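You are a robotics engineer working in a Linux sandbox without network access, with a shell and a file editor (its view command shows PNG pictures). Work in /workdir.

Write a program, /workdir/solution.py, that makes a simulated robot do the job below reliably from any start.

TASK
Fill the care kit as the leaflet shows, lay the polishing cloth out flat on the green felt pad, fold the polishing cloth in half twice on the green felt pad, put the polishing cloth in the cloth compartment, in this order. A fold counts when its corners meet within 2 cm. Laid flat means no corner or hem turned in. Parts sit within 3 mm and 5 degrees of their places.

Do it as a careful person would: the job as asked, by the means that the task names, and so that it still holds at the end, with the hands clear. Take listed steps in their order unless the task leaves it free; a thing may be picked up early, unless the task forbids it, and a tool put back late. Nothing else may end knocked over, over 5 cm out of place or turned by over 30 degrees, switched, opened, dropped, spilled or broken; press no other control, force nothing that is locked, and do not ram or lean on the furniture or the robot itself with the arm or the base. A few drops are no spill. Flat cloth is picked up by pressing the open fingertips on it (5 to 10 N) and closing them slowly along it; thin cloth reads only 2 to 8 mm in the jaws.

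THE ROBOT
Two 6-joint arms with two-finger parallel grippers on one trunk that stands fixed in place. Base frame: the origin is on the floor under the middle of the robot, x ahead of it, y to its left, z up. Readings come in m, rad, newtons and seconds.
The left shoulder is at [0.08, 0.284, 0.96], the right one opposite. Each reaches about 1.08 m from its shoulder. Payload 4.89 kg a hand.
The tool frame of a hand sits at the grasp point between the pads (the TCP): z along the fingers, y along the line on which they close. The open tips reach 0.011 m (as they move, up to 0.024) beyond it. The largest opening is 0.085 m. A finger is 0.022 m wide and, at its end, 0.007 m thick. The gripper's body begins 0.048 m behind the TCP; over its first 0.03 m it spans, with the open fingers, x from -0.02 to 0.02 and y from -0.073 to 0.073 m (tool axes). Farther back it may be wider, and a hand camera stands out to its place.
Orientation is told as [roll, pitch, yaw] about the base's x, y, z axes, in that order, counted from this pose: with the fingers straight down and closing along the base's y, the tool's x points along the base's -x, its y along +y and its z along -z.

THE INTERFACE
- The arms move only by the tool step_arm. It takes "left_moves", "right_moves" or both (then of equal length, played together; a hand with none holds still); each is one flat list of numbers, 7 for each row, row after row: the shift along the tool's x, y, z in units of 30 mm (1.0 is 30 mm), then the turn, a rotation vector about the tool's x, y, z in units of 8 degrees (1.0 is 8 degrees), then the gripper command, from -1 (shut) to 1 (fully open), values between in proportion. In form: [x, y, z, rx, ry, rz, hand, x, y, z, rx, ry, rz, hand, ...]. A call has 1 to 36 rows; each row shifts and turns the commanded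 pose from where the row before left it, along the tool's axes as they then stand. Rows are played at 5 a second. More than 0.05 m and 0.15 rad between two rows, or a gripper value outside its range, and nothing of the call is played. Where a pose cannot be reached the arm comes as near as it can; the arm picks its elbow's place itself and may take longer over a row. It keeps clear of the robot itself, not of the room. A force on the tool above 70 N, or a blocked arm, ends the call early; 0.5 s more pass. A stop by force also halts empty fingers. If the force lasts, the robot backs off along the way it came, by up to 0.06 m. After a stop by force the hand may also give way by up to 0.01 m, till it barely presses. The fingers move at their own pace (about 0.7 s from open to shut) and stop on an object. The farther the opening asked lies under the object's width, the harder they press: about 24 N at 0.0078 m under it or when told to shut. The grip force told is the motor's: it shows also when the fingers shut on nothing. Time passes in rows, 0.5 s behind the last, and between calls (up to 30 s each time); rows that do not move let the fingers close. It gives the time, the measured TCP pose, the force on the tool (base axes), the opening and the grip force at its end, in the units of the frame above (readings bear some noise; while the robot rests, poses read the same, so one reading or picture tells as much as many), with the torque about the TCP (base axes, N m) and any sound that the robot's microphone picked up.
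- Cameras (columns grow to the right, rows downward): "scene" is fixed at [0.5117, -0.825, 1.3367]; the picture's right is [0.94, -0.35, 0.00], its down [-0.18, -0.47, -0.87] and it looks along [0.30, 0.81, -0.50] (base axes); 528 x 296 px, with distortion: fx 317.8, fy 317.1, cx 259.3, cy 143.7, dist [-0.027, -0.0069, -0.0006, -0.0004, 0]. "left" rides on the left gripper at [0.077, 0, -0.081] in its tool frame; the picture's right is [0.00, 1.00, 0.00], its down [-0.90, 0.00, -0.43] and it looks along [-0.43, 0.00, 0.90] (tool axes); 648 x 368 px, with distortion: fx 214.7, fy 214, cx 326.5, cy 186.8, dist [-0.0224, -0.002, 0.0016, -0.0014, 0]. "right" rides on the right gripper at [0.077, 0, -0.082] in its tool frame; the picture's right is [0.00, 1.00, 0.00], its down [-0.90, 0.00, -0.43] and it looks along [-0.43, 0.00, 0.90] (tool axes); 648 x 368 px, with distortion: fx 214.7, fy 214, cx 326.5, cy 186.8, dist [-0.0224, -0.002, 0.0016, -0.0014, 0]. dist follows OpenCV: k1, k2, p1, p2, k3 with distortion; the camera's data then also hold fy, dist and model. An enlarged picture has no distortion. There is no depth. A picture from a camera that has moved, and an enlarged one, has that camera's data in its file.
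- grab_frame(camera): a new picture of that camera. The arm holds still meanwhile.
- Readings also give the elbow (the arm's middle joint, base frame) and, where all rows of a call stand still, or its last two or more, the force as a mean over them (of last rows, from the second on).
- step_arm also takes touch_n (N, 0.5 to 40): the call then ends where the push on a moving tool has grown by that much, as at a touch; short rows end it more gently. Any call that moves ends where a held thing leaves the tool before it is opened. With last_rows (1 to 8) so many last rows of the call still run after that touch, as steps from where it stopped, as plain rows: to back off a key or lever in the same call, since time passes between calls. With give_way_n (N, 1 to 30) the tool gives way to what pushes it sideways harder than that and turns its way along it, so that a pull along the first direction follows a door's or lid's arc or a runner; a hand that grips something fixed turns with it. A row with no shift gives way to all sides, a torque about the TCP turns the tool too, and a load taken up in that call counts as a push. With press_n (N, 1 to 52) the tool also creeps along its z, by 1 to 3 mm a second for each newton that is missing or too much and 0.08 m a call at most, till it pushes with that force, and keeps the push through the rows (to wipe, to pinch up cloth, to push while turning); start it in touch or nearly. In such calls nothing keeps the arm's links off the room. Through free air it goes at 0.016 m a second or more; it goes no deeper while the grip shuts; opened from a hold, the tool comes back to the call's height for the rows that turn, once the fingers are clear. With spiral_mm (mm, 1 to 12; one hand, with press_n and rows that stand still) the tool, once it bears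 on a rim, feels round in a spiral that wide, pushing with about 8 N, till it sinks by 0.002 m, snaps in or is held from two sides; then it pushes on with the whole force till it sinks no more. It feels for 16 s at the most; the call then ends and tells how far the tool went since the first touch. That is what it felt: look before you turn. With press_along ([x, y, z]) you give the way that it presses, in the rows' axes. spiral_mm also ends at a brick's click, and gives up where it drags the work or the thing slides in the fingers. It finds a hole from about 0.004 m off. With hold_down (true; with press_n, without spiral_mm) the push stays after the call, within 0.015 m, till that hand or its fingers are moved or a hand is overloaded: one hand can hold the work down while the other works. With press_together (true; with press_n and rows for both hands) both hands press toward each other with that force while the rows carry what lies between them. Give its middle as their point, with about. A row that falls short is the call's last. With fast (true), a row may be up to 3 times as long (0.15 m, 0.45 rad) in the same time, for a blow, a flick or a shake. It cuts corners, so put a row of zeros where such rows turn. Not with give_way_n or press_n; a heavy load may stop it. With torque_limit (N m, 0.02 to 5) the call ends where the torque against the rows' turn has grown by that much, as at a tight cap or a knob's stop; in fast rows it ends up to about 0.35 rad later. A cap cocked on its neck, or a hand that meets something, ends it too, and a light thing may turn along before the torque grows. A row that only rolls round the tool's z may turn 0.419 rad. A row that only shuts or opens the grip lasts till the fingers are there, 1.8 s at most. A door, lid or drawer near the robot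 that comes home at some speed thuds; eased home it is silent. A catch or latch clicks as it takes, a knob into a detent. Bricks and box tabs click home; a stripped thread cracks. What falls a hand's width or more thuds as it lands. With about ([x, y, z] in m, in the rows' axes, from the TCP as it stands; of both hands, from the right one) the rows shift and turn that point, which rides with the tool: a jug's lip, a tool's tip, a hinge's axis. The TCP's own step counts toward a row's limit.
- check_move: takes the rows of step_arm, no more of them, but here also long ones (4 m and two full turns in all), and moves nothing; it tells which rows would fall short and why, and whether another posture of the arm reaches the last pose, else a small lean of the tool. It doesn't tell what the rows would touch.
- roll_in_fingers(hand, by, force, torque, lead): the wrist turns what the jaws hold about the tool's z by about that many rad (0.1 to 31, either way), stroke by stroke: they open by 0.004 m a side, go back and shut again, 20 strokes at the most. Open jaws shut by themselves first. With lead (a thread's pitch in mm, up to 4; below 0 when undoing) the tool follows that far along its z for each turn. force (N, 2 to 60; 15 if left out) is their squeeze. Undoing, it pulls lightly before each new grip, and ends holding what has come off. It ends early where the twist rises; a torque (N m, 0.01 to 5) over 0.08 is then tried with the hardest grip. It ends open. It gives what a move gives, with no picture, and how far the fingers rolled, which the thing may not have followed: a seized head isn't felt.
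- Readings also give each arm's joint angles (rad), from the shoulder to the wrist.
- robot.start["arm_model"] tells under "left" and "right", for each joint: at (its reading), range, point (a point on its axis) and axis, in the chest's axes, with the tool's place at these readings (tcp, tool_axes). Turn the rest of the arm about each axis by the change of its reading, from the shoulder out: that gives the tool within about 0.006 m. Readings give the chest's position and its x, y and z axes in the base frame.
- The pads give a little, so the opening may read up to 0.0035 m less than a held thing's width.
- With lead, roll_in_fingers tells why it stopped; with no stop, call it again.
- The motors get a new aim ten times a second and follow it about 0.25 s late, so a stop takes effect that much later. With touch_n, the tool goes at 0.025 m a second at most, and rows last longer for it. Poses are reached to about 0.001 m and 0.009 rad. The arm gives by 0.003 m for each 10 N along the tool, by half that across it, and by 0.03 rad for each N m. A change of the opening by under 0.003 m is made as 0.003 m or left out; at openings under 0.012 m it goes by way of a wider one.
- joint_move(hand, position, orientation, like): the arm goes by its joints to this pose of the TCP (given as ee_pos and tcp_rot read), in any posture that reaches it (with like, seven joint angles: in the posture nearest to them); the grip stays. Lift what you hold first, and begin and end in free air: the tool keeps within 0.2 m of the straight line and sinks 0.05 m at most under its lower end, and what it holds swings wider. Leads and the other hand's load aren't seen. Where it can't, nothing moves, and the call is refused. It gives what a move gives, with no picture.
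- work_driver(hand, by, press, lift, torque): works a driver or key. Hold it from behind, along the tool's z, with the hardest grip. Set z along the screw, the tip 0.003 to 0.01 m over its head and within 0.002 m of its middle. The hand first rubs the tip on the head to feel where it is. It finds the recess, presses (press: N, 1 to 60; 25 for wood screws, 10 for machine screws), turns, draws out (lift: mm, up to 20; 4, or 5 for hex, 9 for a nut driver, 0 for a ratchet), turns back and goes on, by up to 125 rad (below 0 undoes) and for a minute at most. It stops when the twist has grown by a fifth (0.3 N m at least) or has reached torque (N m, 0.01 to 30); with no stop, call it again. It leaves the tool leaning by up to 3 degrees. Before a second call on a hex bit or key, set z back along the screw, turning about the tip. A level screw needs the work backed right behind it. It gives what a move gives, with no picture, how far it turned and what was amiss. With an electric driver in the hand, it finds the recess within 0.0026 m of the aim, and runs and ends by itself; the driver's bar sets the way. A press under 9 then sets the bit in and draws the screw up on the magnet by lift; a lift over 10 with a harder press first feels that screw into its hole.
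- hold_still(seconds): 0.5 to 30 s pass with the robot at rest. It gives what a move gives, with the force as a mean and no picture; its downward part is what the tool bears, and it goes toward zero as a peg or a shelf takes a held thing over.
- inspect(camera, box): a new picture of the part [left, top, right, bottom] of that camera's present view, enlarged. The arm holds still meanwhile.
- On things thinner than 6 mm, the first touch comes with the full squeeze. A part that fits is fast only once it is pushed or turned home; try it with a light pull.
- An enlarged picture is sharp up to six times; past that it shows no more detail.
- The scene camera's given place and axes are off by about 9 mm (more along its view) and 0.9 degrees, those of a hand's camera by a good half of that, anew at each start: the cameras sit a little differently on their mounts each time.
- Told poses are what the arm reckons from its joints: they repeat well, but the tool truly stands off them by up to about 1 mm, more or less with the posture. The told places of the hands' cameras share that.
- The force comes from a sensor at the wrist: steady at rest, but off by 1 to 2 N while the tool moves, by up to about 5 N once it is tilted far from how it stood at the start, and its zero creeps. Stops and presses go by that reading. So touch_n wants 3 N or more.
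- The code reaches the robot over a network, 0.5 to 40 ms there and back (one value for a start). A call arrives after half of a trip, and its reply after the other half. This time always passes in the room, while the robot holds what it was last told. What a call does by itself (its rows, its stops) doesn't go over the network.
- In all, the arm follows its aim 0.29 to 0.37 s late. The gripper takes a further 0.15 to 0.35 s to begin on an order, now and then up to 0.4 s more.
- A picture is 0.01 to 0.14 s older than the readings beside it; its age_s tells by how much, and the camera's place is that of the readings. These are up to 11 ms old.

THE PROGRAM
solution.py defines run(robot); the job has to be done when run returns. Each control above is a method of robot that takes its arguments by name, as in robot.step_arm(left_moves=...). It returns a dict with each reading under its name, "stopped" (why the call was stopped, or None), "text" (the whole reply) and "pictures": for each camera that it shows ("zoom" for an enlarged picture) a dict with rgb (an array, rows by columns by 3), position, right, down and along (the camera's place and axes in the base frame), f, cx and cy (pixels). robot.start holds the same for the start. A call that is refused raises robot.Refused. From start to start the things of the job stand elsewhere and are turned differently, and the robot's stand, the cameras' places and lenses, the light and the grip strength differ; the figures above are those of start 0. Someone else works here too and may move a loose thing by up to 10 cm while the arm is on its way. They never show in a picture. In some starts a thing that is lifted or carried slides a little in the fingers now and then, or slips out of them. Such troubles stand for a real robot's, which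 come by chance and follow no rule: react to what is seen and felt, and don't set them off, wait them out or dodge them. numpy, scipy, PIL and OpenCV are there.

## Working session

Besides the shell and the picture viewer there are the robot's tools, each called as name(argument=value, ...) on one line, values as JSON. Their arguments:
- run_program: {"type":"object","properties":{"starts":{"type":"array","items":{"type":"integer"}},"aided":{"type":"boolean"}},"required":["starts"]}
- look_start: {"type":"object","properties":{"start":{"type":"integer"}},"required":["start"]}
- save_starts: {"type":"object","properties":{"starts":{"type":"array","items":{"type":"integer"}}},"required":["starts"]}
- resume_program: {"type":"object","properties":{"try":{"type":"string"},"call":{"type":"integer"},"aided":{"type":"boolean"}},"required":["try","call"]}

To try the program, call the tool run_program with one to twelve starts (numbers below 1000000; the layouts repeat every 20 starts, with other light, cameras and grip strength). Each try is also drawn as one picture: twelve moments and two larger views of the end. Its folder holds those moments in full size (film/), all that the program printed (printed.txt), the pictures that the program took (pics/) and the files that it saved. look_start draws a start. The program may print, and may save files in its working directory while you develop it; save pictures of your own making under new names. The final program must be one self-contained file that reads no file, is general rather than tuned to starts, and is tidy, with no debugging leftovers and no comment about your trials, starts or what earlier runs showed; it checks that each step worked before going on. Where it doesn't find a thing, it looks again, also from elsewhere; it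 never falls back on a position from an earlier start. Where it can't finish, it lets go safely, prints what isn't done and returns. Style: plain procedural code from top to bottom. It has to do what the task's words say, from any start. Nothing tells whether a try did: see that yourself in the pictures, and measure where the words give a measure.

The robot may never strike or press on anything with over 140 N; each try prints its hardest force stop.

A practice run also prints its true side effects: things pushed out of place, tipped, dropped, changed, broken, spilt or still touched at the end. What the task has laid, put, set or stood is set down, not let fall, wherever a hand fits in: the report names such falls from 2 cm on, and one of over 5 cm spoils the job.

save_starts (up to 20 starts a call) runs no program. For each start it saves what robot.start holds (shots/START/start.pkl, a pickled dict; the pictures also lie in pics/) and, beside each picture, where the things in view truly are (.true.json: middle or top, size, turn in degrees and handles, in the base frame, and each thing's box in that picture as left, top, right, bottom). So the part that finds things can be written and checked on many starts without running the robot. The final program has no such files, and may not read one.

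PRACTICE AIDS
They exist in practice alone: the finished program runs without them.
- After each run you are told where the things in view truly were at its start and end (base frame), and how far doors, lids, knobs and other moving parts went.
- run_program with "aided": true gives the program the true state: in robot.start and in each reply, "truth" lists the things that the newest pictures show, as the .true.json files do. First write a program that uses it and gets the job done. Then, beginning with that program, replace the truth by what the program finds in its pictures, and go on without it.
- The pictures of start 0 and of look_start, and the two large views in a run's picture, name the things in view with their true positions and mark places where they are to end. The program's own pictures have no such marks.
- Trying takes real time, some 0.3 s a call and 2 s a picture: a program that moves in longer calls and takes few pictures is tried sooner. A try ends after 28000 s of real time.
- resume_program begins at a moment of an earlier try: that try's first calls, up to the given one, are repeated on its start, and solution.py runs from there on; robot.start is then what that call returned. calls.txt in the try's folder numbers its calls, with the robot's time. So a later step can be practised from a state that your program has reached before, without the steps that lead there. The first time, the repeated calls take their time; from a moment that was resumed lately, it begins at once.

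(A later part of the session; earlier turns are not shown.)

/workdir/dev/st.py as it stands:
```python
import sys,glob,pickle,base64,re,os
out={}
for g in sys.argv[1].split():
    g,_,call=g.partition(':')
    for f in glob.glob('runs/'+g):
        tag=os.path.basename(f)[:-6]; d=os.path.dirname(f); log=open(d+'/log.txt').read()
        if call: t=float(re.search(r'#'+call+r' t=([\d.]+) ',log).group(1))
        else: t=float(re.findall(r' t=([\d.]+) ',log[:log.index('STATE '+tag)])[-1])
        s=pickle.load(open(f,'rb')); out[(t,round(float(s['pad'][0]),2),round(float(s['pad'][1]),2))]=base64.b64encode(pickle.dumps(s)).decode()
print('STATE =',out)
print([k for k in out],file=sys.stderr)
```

```bash
cd /workdir; cat src/60_fold.py src/70_run.py
```

```text
# ---------------------------------------------------------------- folding the cloth and putting it away

PINCH_WIDTH = 0.041
OVERHANG = 0.024
HEM_PITCH = 1.1
CREASE_PITCH = 1.2
CREASE_BITE = 0.007
TOE_IN = {"left": 0.1, "right": -0.4}


def pinch_pose(hand, spot, yaw, lean):
    """The pose for a pinch of flat cloth; it leans only in the plane of the pads, as far as reach demands."""
    while True:
        q = pose(spot + 0.011 * abs(np.sin(lean)) * UP + 0.02 * lean * heading(yaw), yaw, lean * heading(yaw)[:2])
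        outward = np.sign((spot - S["base"][hand]) @ heading(yaw))
        if stretch(hand, shifted(q, 0.01 * UP)) < LONGEST_STRETCH + 0.005 or abs(lean) > 0.6:
            return q
        lean += 0.03 * outward


def pinch(poses):
    """Press the open fingertips on the flat cloth, shut them slowly and lift it a little.

    Returns whether each hand has a clean ridge of two layers; if not, the cloth is put down again.
    """
    follow({hand: [reachable(hand, q[:3] + 0.07 * UP, q[3], q[4:]), shifted(q, 0.01 * UP)]
            for hand, q in poses.items()}, widths=[PINCH_WIDTH] * 2)
    pressed = {}
    for hand, q in poses.items():
        move(hand, shifted(q, 0.004 * UP), shifted(q, -0.01 * UP), step=0.004, touch_n=3)
        pressed[hand] = shifted(q, (here(hand)[2] - q[2] - 0.0033) * UP)
    follow({hand: [q] * 8 for hand, q in pressed.items()}, widths=[*np.linspace(PINCH_WIDTH, 0, 7), 0])
    follow({hand: [shifted(q, 0.012 * UP), shifted(q, 0.025 * UP), shifted(q, 0.025 * UP)] for hand, q in pressed.items()})
    if all(S["one layer"] + 0.00015 < opening(hand) < 0.0045 for hand in poses):
        S["two layers"] = min(opening(hand) for hand in poses)
        return True
    follow({hand: [shifted(q, 0.008 * UP)] for hand, q in pressed.items()}, 0.012)
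    let_go(list(poses))
    return False


def strip_middle():
    """The y of the folded cloth's middle: on the pad, and where both arms reach it."""
    return np.clip(0.13, S["pad"][1] - 0.075, S["pad"][1] + 0.075)


def far_hem(spots, along):
    """From the left hand as it stands: where the strip's far end is, in line with each of these spots."""
    centre = np.mean(spots, 0)
    points = cloth_points(look("left", centre, 0.2), centre, 0.12, pad_top() + 0.002)
    in_line = [points[np.abs((points - spot) @ leftward(along)) < 0.01] - spot for spot in spots]
    return np.array([spot + along * ((line @ along).max() if len(line) else 0) for spot, line in zip(spots, in_line)])


def pinch_middles(corners, aside):
    """Pinch the middles of the cloth's far and near hems."""
    poses = {}
    for hand, left, right, side, lean in (("left", corners[0], corners[3], -1, 0.0), ("right", corners[1], corners[2], 1, 0.1)):
        hem = unit(right - left)
        spot = left + (max(apart(left, right) / 2, SIDE / 2 - 0.001) + aside) * hem + side * 0.015 * leftward(hem)
        poses[hand] = pinch_pose(hand, at_height(spot, pad_top()), bearing(leftward(hem)), lean)
    return pinch(poses)


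def fold_once():
    """Lift the pinched cloth so that it hangs double, and lay it down on the pad as a strip.

    The strip is then drawn toward the robot till its end juts out over the table's edge.
    """
    start = {hand: here(hand) for hand in HANDS}
    span, skew = apart(start["left"], start["right"]), bearing(start["left"] - start["right"])
    first = at_height(start["left"] + start["right"], 2 * pad_top()) / 2

    def carry(way, step):
        follow({hand: [reachable(hand, middle + side * span * heading(angle), start[hand][3] + angle - skew,
                                 start[hand][4:]) for middle, angle in way]
                for hand, side in (("left", 0.5), ("right", -0.5))}, step)

    last, left = vec(S["pad"][0] - 0.025, strip_middle() - 0.074, pad_top()), vec(0, 1, 0)
    carry([(first + 0.08 * UP, skew), (first + 0.15 * UP, skew), (last + 0.17 * left + 0.17 * UP, 0)], 0.02)
    carry([(last + behind * left + height * UP, 0)
           for behind, height in ((0.17, 0.135), (0.14, 0.125), (0.08, 0.08), (0, 0.012))], 0.015)
    last = vec(S["edge"] - 0.003 + span / 2, last[1], pad_top() + 0.012)
    for _ in range(3):
        if not all(holds_cloth(hand) for hand in HANDS):
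            break
        carry([(last, 0.025)], 0.012)
        end = far_hem([at_height(here("left"), pad_top()) + (0.02, 0.105, 0)], vec(1, 0, 0))[0]
        lack = OVERHANG - SIDE + end[0] - S["edge"]
        if abs(lack) < 0.003:
            break
        last[0] -= np.clip(lack if lack > 0 else lack - 0.008, -0.03, 0.03)
    held = all(holds_cloth(hand) for hand in HANDS)
    let_go(HANDS)
    return held


def sight_folded(height, size, thickness):
    """The folded cloth's points, its corners, and the way from its near end to its far end."""
    park("right")
    spot = vec(S["pad"][0] - 0.03, strip_middle(), S["table"])
    points = cloth_points(look_down("left", spot, height, size), spot, 0.24, pad_top() + thickness)
    if not len(points):
        return points, np.zeros((4, 3)), vec(1, 0, 0)
    corners = corners_of(points)[0] * (1, 1, 0) + pad_top() * UP
    return points, corners, unit(corners[0] + corners[3] - corners[1] - corners[2])


def is_neat(points, along, length, width):
    """Whether the cloth fills a rectangle that is no larger than this."""
    sides = (np.ptp(points @ along), np.ptp(points @ leftward(along))) if len(points) else (0, 0)
    return 0.8 * length < sides[0] < length and 0.75 * width < sides[1] < width and area(points) > 0.8 * np.prod(sides)


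def hem_pose(hand, tip, along, pitch):
    """A hand's pose on a hem that runs across a direction. It is pitched forward as far as reach demands."""
    while True:
        tilt = Rotation.from_rotvec(-pitch * leftward(along)) * Rotation.from_rotvec(-TOE_IN[hand] * along)
        q = pose_of(tip, tilt.as_matrix() @ tool_axes(pose(tip, bearing(along) - np.sign(TOE_IN[hand]) * QUARTER)))
        if stretch(hand, q) < LONGEST_STRETCH or pitch > 0.7:
            return q
        pitch += 0.02


def follow_hem(way, along, step, widths=None):
    """Move both hands; each entry of the way holds their fingertips' places and their pitch."""
    return follow({hand: [hem_pose(hand, tips[k], along, pitch) for tips, pitch in way]
                   for k, hand in enumerate(HANDS)}, step, widths)


def grasp_hem(near, along):
    """Take the strip's drooping end by its faces; the lower fingers swing it up before the jaws shut."""
    def jaws(gap, ahead, height):
        lower = near + ahead * along + height * UP
        return lower + gap / 2 * (np.cos(HEM_PITCH) * along + np.sin(HEM_PITCH) * UP), HEM_PITCH

    def work_jaws(stages):
        follow_hem([jaws(*stage) for stage in stages], along, 0.02, [stage[0] for stage in stages])

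    aside = np.outer((1, -1), leftward(along))
    way_in = [(near + 0.1 * aside + 0.18 * UP, 0.4), (near + 0.02 * aside - 0.04 * along + 0.08 * UP, 0.9),
              jaws(0.056, -0.045, -0.03), jaws(0.056, -0.02, -0.03), jaws(0.056, 0.005, -0.03)]
    closing = [(0.056, 0.005, -0.024), (0.05, 0.005, -0.018), (0.044, 0.004, -0.012), (0.038, 0.002, -0.006),
               (0.032, 0, -0.001), (0.024, 0, 0.001), (0.016, -0.001, 0.002), (0.008, -0.002, 0.003)] + [(0, 0, 0.006)] * 3
    if follow_hem(way_in, along, 0.035, [0.056] * 5):
        work_jaws(closing)
        if clamped(HANDS, 0.005):
            return True
        work_jaws([(0.032, -0.002, 0.003)] * 3 + closing[3::-1])
    follow_hem(way_in[::-1], along, 0.035, [0.056] * 5)
    return False


def fold_again(corners, along):
    """Turn the end of the strip that juts out over onto its other end.

    The arch is just taut enough for the fold to reach the strip's middle before it closes to a crease.
    """
    far_left, near_left, near_right, far_right = corners
    near = np.array([near_left - 0.022 * leftward(along), near_right + 0.026 * leftward(along)])
    near -= np.outer(near[:, 0] - S["edge"] + 0.009, along) / along[0]
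    far = far_left - np.outer((0.022, 0.022 + apart(*near)), unit(far_left - far_right))
    bite = SIDE - np.linalg.norm(far - near, axis=1)
    if bite.min() < 0.004 or not grasp_hem(near, along):
        return False

    def arch(end, stations):
        follow_hem([(near + share * (end - near) + height * UP, pitch) for share, height, pitch in stations], along, 0.02)

    arch(far - np.outer(bite + 0.02, along),
         ((0.03, 0.045, 0.9), (0.15, 0.08, 0.55), (0.32, 0.104, 0.2), (0.52, 0.115, 0), (0.68, 0.107, -0.15)))
    end = far_hem(far, along) - np.outer(bite + 0.015, along)
    arch(end, ((0.8, 0.085, -0.2), (0.9, 0.054, -0.2), (1, 0.019, 0)))
    held = all(opening(hand) > 0.0007 for hand in HANDS)
    follow_hem([(end + ahead * along + height * UP, 0) for ahead, height in ((0.012, 0.019), (0.03, 0.016), (0.03, 0.046))],
               along, 0.005, [0.03] * 3)
    follow_hem([(end + 0.04 * np.outer((1, -1), leftward(along)) + 0.13 * UP, 0)], along, 0.04)
    return held


def sweep_corners(corner, along):
    """Pass the shut fingertips low over the place where the cloth's corners meet, to lay down any that stands up."""
    out = unit(2 * along + leftward(along))
    way = [reachable("left", corner + ahead * out + height * UP, bearing(out))
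           for ahead, height in ((-0.045, 0.05), (-0.045, 0.012), (-0.03, 0.0085), (0.022, 0.0075), (0.03, 0.05))]
    move("left", way[0], step=0.048, width=0)
    move("left", *way[1:], step=0.012)


def fold_cloth(corners):
    """Fold the flat cloth twice. Returns the packet's points and its direction."""
    for aside in (0, -0.003, 0.003, 0):
        if pinch_middles(corners, aside):
            break
        watch_pad()
        corners = smoothed_corners()
        if corners is None:
            raise Stuck("the cloth no longer lies flat")
    else:
        raise Stuck("the cloth could not be pinched")
    fold_once()
    for _ in range(3):
        strip, corners, along = sight_folded(0.26, 0.44, 0.002)
        if not is_neat(strip, along, 0.3, 0.175):
            raise Stuck("the first fold is not neat")
        if fold_again(corners, along):
            break
    park("right")
    sweep_corners(corners[0], along)
    packet, _, along = sight_folded(0.22, 0.36, 0.005)
    if not is_neat(packet, along, 0.175, 0.175):
        raise Stuck("the second fold is not neat")
    return packet, along


def overhang_at(y):
    """How far the cloth juts out over the table's edge."""
    spot = vec(S["edge"], y, S["table"])
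    move("right", pose(spot + (0.065, 0, 0.07)))
    points = cloth_points(look("right", spot, 0.16), spot, 0.08, S["table"] + 0.002, past_edge=0.05)
    return S["edge"] - points[np.abs(points[:, 1] - y) < 0.01][:, 0].min(initial=S["edge"] + 0.08)


def draw_to_edge(way_down, y):
    """Come down on the packet with the open fingertips and draw it along, till they stand over the table's edge."""
    move("right", shifted(way_down[0], 0.08 * UP), shifted(way_down[0], 0.016 * UP), width=0.04)
    move("right", *way_down, step=0.003)
    move("right", here("right"), here("right"), press_n=6)
    move("right", pose(vec(min(S["edge"] + 0.006, here("right")[0]), y, here("right")[2])), step=0.006, press_n=6)
    last = pose(vec(S["edge"] - 0.007, y, here("right")[2] - 0.002))
    move("right", shifted(here("right"), -0.002 * UP), last, step=0.006)
    move("right", shifted(last, 0.04 * UP), step=0.015)


def slide_to_edge(points, along):
    """Press the packet's last fold flat and draw it by that till it juts out over the table's edge. Returns its y.

    The flat crease ties the top layer to the bottom one, so that the layers do not slide on each other.
    """
    across = leftward(along)
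    middle = ((points @ across).max() + (points @ across).min()) / 2
    crease = farthest(points[np.abs(points @ across - middle) < 0.001], -along)
    draw_to_edge([pose(at_height(crease + behind * along, pad_top() + height), bearing(along))
                  for behind, height in ((0.003, 0.0123), (0.013, 0.0063), (0.015, 0.0033))], crease[1])
    return crease[1]


def grasp_crease(y, juts):
    """Take the crease that juts out by its faces; the lower finger comes up under it as the jaws shut.

    Jaws that find only the outer layer draw it farther out and take a deeper bite.
    """
    def jaws(gap, ahead, height):
        lower = vec(S["edge"] + ahead, y, S["table"] + height)
        return pose(lower + gap / 2 * vec(np.cos(CREASE_PITCH), 0, np.sin(CREASE_PITCH)), -QUARTER, (CREASE_PITCH, 0))

    def work_jaws(stages, ahead):
        follow({"right": [jaws(gap, ahead, height) for gap, height in stages]}, 0.02, [gap for gap, _ in stages])

    bite = min(CREASE_BITE - juts, -0.003)
    way_in = [pose(vec(S["edge"] - 0.04, y, S["table"] + 0.09), -QUARTER, (0.8, 0))]
    way_in += [jaws(0.048, bite - back, -0.022) for back in (0.04, 0.016, 0)]
    closing = [(0.048, -0.022), (0.04, -0.014), (0.032, -0.007), (0.024, -0.002), (0.016, 0), (0.008, 0.001)]
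    if move("right", *way_in, step=0.025, width=0.048):
        for deep in (False, True):
            work_jaws(closing[1:] + [(0, 0.003)] * 3, bite)
            if not clamped(["right"], 0.007):
                break
            if deep or opening("right") > S["two layers"] + 0.00055:
                return True
            move("right", jaws(0, bite - 0.015, 0.003), step=0.005)
            work_jaws(closing[::-1], bite - 0.015)
            move("right", way_in[-1])
    move("right", *way_in[::-1], step=0.025, width=0.048)
    return False


def take_packet(points, along):
    """Bring the packet to the table's edge and take it by its crease. Returns whether the right hand has it."""
    y = slide_to_edge(points, along)
    for _ in range(4):
        juts = overhang_at(y)
        if juts > CREASE_BITE + 0.002:
            if grasp_crease(y, juts):
                return True
        elif juts > -0.03:
            draw_to_edge([pose(vec(S["edge"] + 0.011 - juts, y, pad_top() + height)) for height in (0.0083, 0.0013)], y)
        else:
            break
    return False


def lay_in_compartment():
    """Lift the held packet till it hangs, and draw it over the tray's near wall, which keeps its layers together.

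    The fingers point the way of the draw, so that the packet meets the wall with its bulging side.
    """
    ahead = heading(wrap(S["tray"][3], np.pi))
    floor, q = placed(S["tray"], COMPARTMENT), here("right")

    def at(x, height, pitch):
        return reachable("right", floor + x * ahead + height * UP, bearing(ahead) - QUARTER, pitch * ahead[:2])

    peel = [pose(q[:3] + (x, 0, z), -QUARTER, (pitch, 0)) for x, z, pitch in ((0, 0.04, 1.0), (0.03, 0.1, 0.7), (0.08, 0.18, 0.5))]
    move("right", *peel, at(-0.17, 0.18, 0.5), step=0.02)
    move("right", at(-0.17, 0.15, 0.5), at(-0.135, 0.138, 0.5), at(-0.08, 0.12, 0.4), step=0.014)
    move("right", at(-0.02, 0.085, 0.3), at(0.03, 0.045, 0.2), at(0.058, 0.018, 0.2), step=0.014)
    q = here("right")
    follow({"right": [q, q, shifted(q, 0.01 * UP + 0.008 * ahead), shifted(q, 0.1 * UP + 0.008 * ahead)]}, 0.015, [0.022] * 4)


def lies_in_compartment():
    pic = view_tray(COMPARTMENT[1])
    floor = placed(S["tray"], COMPARTMENT)
    points = cloth_points(pic, floor, 0.16, floor[2] + 0.008, in_tray=True)
    return area(points) > 0.6 * (SIDE / 2) ** 2 and np.abs((points - floor) @ turn(S["tray"][3]))[:, :2].max() < 0.098


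def stow_cloth(packet, along):
    park("left")
    view_tray(COMPARTMENT[1])
    for _ in range(2):
        if len(packet) and take_packet(packet, along):
            break
        packet, _, along = sight_folded(0.22, 0.36, 0.005)
        park("left")
    else:
        raise Stuck("the folded cloth could not be taken")
    lay_in_compartment()
    if not lies_in_compartment():
        raise Stuck("the cloth does not lie within its compartment")


# ---------------------------------------------------------------- the job

def leave():
    """Set down on the pad whatever the hands still hold, and take them clear."""
    holding = [hand for hand in HANDS if S["grip"][hand] == 0 and opening(hand) > 0.0007]
    if holding:
        start = np.mean([here(hand)[:3] for hand in holding], 0)
        over = placed(S["pad"], vec(-0.06, 0, 0.3))
        follow({hand: [shifted(here(hand), (over[2] - start[2]) * UP), shifted(here(hand), over - start)] for hand in holding})
        follow({hand: [shifted(here(hand), -0.28 * UP)] for hand in holding}, 0.005, touch_n=4)
        let_go(holding, max(opening(hand) for hand in holding) + 0.02)
    for hand in HANDS:
        park(hand)


def run(robot):
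    begin(robot)
    to_do = ["fill the care kit", "lay the cloth out flat", "fold the cloth twice", "put the cloth in its compartment"]
    try:
        survey()
        fill_kit()
        to_do.pop(0)
        corners = spread_cloth()
        to_do.pop(0)
        packet, along = fold_cloth(corners)
        to_do.pop(0)
        stow_cloth(packet, along)
        print("The job is done.")
    except (Stuck, robot.Refused) as reason:
        print(f"Stopped, as {reason}. Not done: {'; '.join(to_do)}.")
    if "edge" in S:
        leave()
```

```bash
cd /workdir; cat mk.sh; cat dev/dbg.py; echo ------; cat dev/r_full.py; echo -----; cat dev/x.sh; nproc
```

```text
#!/bin/bash
cd /workdir; cat src/*.py dev/dbg.py > solution.py; [ -n "$2" ] && python3 dev/st.py "$2" >> solution.py; cat dev/$1.py >> solution.py; python3 -m py_compile solution.py

# ---- dev helpers
import pickle, time, sys, traceback
D = dict(n=0, calls=0, truth={}, t0=time.time())
def log(*a):
    with open('log.txt', 'a') as f: print(*a, file=f)
def r3(v, k=4): return np.round(np.array(v, float), k).tolist()
def who():
    return '/'.join([f.name for f in traceback.extract_stack()[:-2] if f.name not in ('follow', 'move', '<module>', 'run', 'look', 'call', 'wrapped', '<lambda>', '<listcomp>','<dictcomp>') and f.filename == who.__code__.co_filename][-2:])
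class Spy:
    def __init__(s, robot): s.r = robot; s.start = robot.start; s.Refused = robot.Refused
    def __getattr__(s, name):
        def call(**kw):
            r = getattr(s.r, name)(**kw); D['calls'] += 1
            D['truth'].update({t['name']: t for t in r.get('truth') or []})
            if name in ('grab_frame', 'inspect'):
                pic = dict(list(r['pictures'].values())[0]); h = kw['camera']; pic.update(hand=h, truth=r.get('truth'))
                if h in HANDS: pic.update(q=here(h), width=opening(h))
                pic['S'] = {k: v for k, v in S.items() if k not in ('robot', 'now') and not callable(v)}
                D['n'] += 1; D['last'] = r.get('truth'); tag = f"{D['n']:03d}_{who().split('/')[-1]}"
                pickle.dump(pic, open(tag + '.pkl', 'wb')); log(f"#{D['calls']} PIC {tag} {h}")
            else:
                old = S['now']; S['now'] = r
                for h in HANDS:
                    if h + '_moves' in kw or kw.get('hand') == h:
                        extra = [l[:160] for l in r['text'].split('\n') if not l.startswith(('chest', 'left joints', 'right joints', 'left_', 'right_', 't:', 'stopped'))]
                        log(f"#{D['calls']} t={r['t']:.1f} {who()} {h[0]} q={r3(here(h))} F={r[h+'_wrist_force']} w={r[h+'_width']}", (r['stopped'] or '')[:90], extra or '')
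                S['now'] = old
            return r
        return call
def keep(tag): pickle.dump({k: v for k, v in S.items() if k not in ('robot', 'now') and not callable(v)}, open(f'{tag}.state', 'wb')); log('STATE', tag, D['calls'])
def hook(name, after):
    f = globals()[name]
    def wrapped(*a, **k):
        out = f(*a, **k)
        try: after(out, *a, **k)
        except Exception as e: log('hook', name, repr(e))
        return out
    globals()[name] = wrapped
def seen(name): return {t['name']: t for t in D.get('last') or []}.get(name)
hook('fit_part', lambda o, pic, n, pl: log('   fit', n, r3(o[0]), round(o[1], 2), 'err', seen(n) and r3((o[0][:2] - seen(n)['centre'][:2]) * 1000, 1), seen(n) and seen(n)['centre']))
hook('track_tray', lambda o, *a: log('   tray', o, r3(S['tray']), [(t['name'], t.get('centre'), t.get('yaw')) for t in D.get('last') or [] if 'tray' in t['name'] or (t['name'] in PARTS and t['name'] not in S['loose'] and t['name'] not in S['packed'])]))
hook('spot_parts', lambda o, *a: log('   spot', {n: round(apart(p, D['truth'][n]['centre']) * 1000) if n in D['truth'] else r3(p) for n, p in S['loose'].items()}))
hook('plan_grasp', lambda o, *a: log('   plan', o and {k: round(float(v), 3) for k, v in o.items()}))
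hook('survey', lambda o: (log('   survey', {k: r3(S[k]) for k in ('pad', 'tray', 'edge', 'table')}, {h: r3(S['mount'][h] * 1000, 1) for h in HANDS}), keep('survey')))
def spy(tag, at=None, size=0.5):
    pic = D.get('scene')
    if pic is None: pic = D['scene'] = dict(position=vec(0.5117,-0.825,1.3367), right=vec(.94,-.35,0), down=vec(-.18,-.47,-.87), along=vec(.3,.81,-.5))
    at = vec(S['pad'][0]-0.12, S['pad'][1]-0.03, 0.76) if at is None else at
    d = at - pic['position']; z = d @ pic['along']; u = 318*(d@pic['right'])/z+259; v = 317*(d@pic['down'])/z+144; s = 318*size/z/2
    r = S['robot'].r.inspect(camera='scene', box=[int(max(0,u-s*1.4)), int(max(0,v-s*0.8)), int(min(528,u+s*1.4)), int(min(296,v+s*0.8))]); D['calls'] += 1; D['n'] += 1
    pickle.dump(dict(rgb=r['pictures']['zoom']['rgb'][::-1,::-1]), open(f"{D['n']:03d}_spy_{tag}.pkl", 'wb'))
    t = {t['name']: t for t in r.get('truth') or []}.get('polishing cloth'); log(f"#{D['calls']} SPY", tag, t and (t['own_corners'], t['top_z'], t['lies_open']))
def cl():
    t = seen('polishing cloth'); return t and (t['own_corners'], t['top_z'], t['lies_open'])
hook('cloth_points', lambda o, *a, **k: cl() and log('   cloth', cl(), gaps(seen('polishing cloth'))))
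def resume(robot, state):
    import base64
    now = robot.start if 'left_ee_pos' in robot.start else robot.step_arm(left_moves=[0]*6+[-1])
    key = min(state, key=lambda k: abs(k[0] - now['t'])); log('resume', key, now['t'])
    S.clear(); S.update(pickle.loads(base64.b64decode(state[key]))); S['robot'] = Spy(robot); S['now'] = now
    for h in HANDS: S['grip'][h] = 0 if opening(h) < 0.01 else opening(h)
def quick(robot):
    begin(Spy(robot)); T = {t['name']: t for t in robot.start['truth']}; p = T['green felt pad']['top']
    S.update(pad=vec(p[0], p[1], 0.74, 0), table=0.74, edge=p[0] - 0.2, tray=vec(p[0] + 0.067, p[1] - 0.385, 0.74, 0), packed=[], loose={}, end=-0.6)
    c = T['cork block']['centre']; D['seed'] = int(robot.start['pictures']['scene']['rgb'].sum()) % 100000
def peek(cam='scene', box=(100, 90, 300, 210), tag=None):
    r = S['robot'].r.inspect(camera=cam, box=list(box)); D['calls'] += 1
    if tag: D['n'] += 1; pickle.dump(dict(rgb=r['pictures']['zoom']['rgb'][::-1,::-1]), open(f"{D['n']:03d}_spy_{tag}.pkl", 'wb'))
    return {t['name']: t for t in r.get('truth') or []}.get('polishing cloth')
def gaps(t):
    c = np.array(t['own_corners']); d = np.linalg.norm(c[:, None] - c, axis=-1) * 1000
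    return sorted(np.round(d[np.triu_indices(4, 1)]).astype(int).tolist())
def order():
    c = np.array(seen('polishing cloth')['own_corners']); m = c.mean(0)
    S['order'] = [int(np.argmax((c - m) @ heading((k + 0.5) * QUARTER))) for k in range(4)]
def signed(t=None, skew=0.0):
    """NL-FL, NR-FR, FR-FL in strip axes (along, across), mm"""
    t = t or seen('polishing cloth'); c = np.array(t['own_corners'])[S['order']] @ turn(skew) * 1000
    return dict(far=r3(c[0] - c[3], 0), near=r3(c[1] - c[2], 0), flap=r3(((c[1] + c[2]) - (c[0] + c[3])) / 2, 0), gaps=gaps(t), top=t['top_z'], open=t['lies_open'])
def spy_pinch():
    for h, i, j in (('left', 0, 3), ('right', 1, 2)):
        t = peek() if h == 'left' else t
        if t:
            d = np.linalg.norm((np.array(t['own_corners'])[S['order']] - here(h)[:3])[:, :2], axis=1) * 1000
            print('   pinch', h, 'top', round(d[i]), 'bottom', round(d[j]), 'w', opening(h))
hook('drawn_cloth', lambda o, *a: log('   drawn', r3([o[:, 1].min(), o[:, 1].max(), area(o) / SIDE ** 2], 3)))
hook('corners_of', lambda o, p: log('   corners', r3(o[0][:, :2], 3), 'blunt', round(o[1], 3), 'area', round(area(p) / SIDE ** 2, 3)))
def raw(t=None):
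    t = t or peek(); return t and np.round(np.array(t['own_corners'])[S['order']] * 1000).astype(int).tolist()
def short(t=None):
    d = signed(t); return [[int(v) for v in d[k]] for k in ('far', 'near', 'flap')] + ['max', max(d['gaps']) if max(d['gaps']) < 200 else d['gaps'][1]]
def side(tag, at, size=0.1):
    pic = look('left', at, size)
hook('fit_lying', lambda o, pic, n, pl: log('   ! lying', n, r3(o[0], 3), round(o[1], 2), seen(n) and seen(n)['centre']))
hook('stand_up', lambda o, n, pl: log('   ! stand_up', n, o))
hook('sight_on_tray', lambda o, n: log('   ! on tray', n, o is not None and r3(o, 3), seen(n) and seen(n)['centre']))
------

def _held(name, grasp):
    t = seen(name)
    if t:
        e = (vec(*t['centre']) - held_place(name, grasp)[:3] - height_of(name) / 2 * UP) * 1000
        log('   held', name, r3(e, 1), t.get('yaw'))
        if np.abs(e).max() > 3: log('   ! held', name, r3(e, 1))
_seat = seat_part
def seat_part(name, grasp, probes):
    _held(name, grasp); D['probes'] = 0; ok = _seat(name, grasp, probes)
    D.setdefault('pr', []).append(D['probes'])
    if not ok: log('   ! seat failed', name)
    return ok
hook('lower_onto', lambda o, *a: D.update(probes=D.get('probes', 0) + 1))
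hook('sight_tray', lambda o, *a: S['packed'] and log('   ! sight_tray', r3(o)))
def _kit(o):
    keep('kit'); T = D['truth']; tr = T['care kit tray']; place = vec(*tr['centre'][:2], 0.74, np.radians(tr['yaw'] + 90))
    e = {n: np.linalg.norm(vec(*T[n]['centre']) - placed(place, vec(*POCKETS[n], TRAY_FLOOR + height_of(n) / 2))) for n in PARTS}
    log('   = kit', round(S['now']['t']), 'probes', ''.join(map(str, D.get('pr', []))), 'worst', round(max(e.values()) * 1000))
hook('fill_kit', _kit)
hook('draw_onto_pad', lambda o, *a: D.update(draws=D.get('draws', 0) + 1))
hook('stroke', lambda o, *a: D.update(strokes=D.get('strokes', 0) + 1))
def _flat(o):
    if seen('polishing cloth'): order()
    keep('flat'); log('   = flat', o is not None, 'draws', D.get('draws'), 'strokes', D.get('strokes'), cl() and (cl()[1:], gaps(seen('polishing cloth'))))
hook('smoothed_corners', _flat)
hook('pinch', lambda o, p: log('   = pinch', o, [opening(h) for h in p]))
hook('grasp_hem', lambda o, *a: log('   = hem', o, [opening(h) for h in HANDS]))
hook('grasp_crease', lambda o, *a: log('   = crease', o, opening('right')))
def _neat(o, points, along, length, width):
    sides = (np.ptp(points @ along), np.ptp(points @ leftward(along))); tag = 'strip' if length > 0.2 else 'packet'
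    keep(tag); log('   =', tag, o, r3(sides, 3), round(area(points) / np.prod(sides), 3), seen('polishing cloth') and (seen('polishing cloth')['top_z'], short()))
hook('is_neat', _neat)
hook('overhang_at', lambda o, *a: log('   = slid', round(o, 3), S['robot'].r.start.get('truth') and short(peek(box=(60, 70, 330, 230)))))
hook('lies_in_compartment', lambda o: log('   = end', o, seen('polishing cloth') and short()))
def _ironed(o, hand, *way, **k):
    if k.get('press_n') and len(way) == 2: look('right', here('right')[:3], 0.16)
hook('move', _ironed)
def report():
    for l in open('log.txt'):
        l = l.rstrip()
        if l.startswith(('   !', 'hook', '   = kit', '   = end')) or l.startswith('   =') and 'False' in l: print(l.strip()[:150].replace('np.float64', ''))
        elif 'stopped in' in l and 'as was asked' not in l or 'left the tool' in l or ('TOUCH' in l or 'as was asked' in l) and ('pick_part' in l or 'drag' in l): print('!', l[:45], l[l.find(' w='):][:70])
    print(round(S['now']['t']), round(time.time() - D['t0']))
_run = run
def run(robot):
    try: _run(Spy(robot))
    finally: report()
-----
#!/bin/bash
# x.sh template 'params' state
cd /workdir; python3 -c "
import sys; open('dev/r_x.py','w').write(open('dev/$1.tpl').read().replace('PARAMS', sys.argv[1]))" "$2"; ./mk.sh r_x "$3"
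2
```

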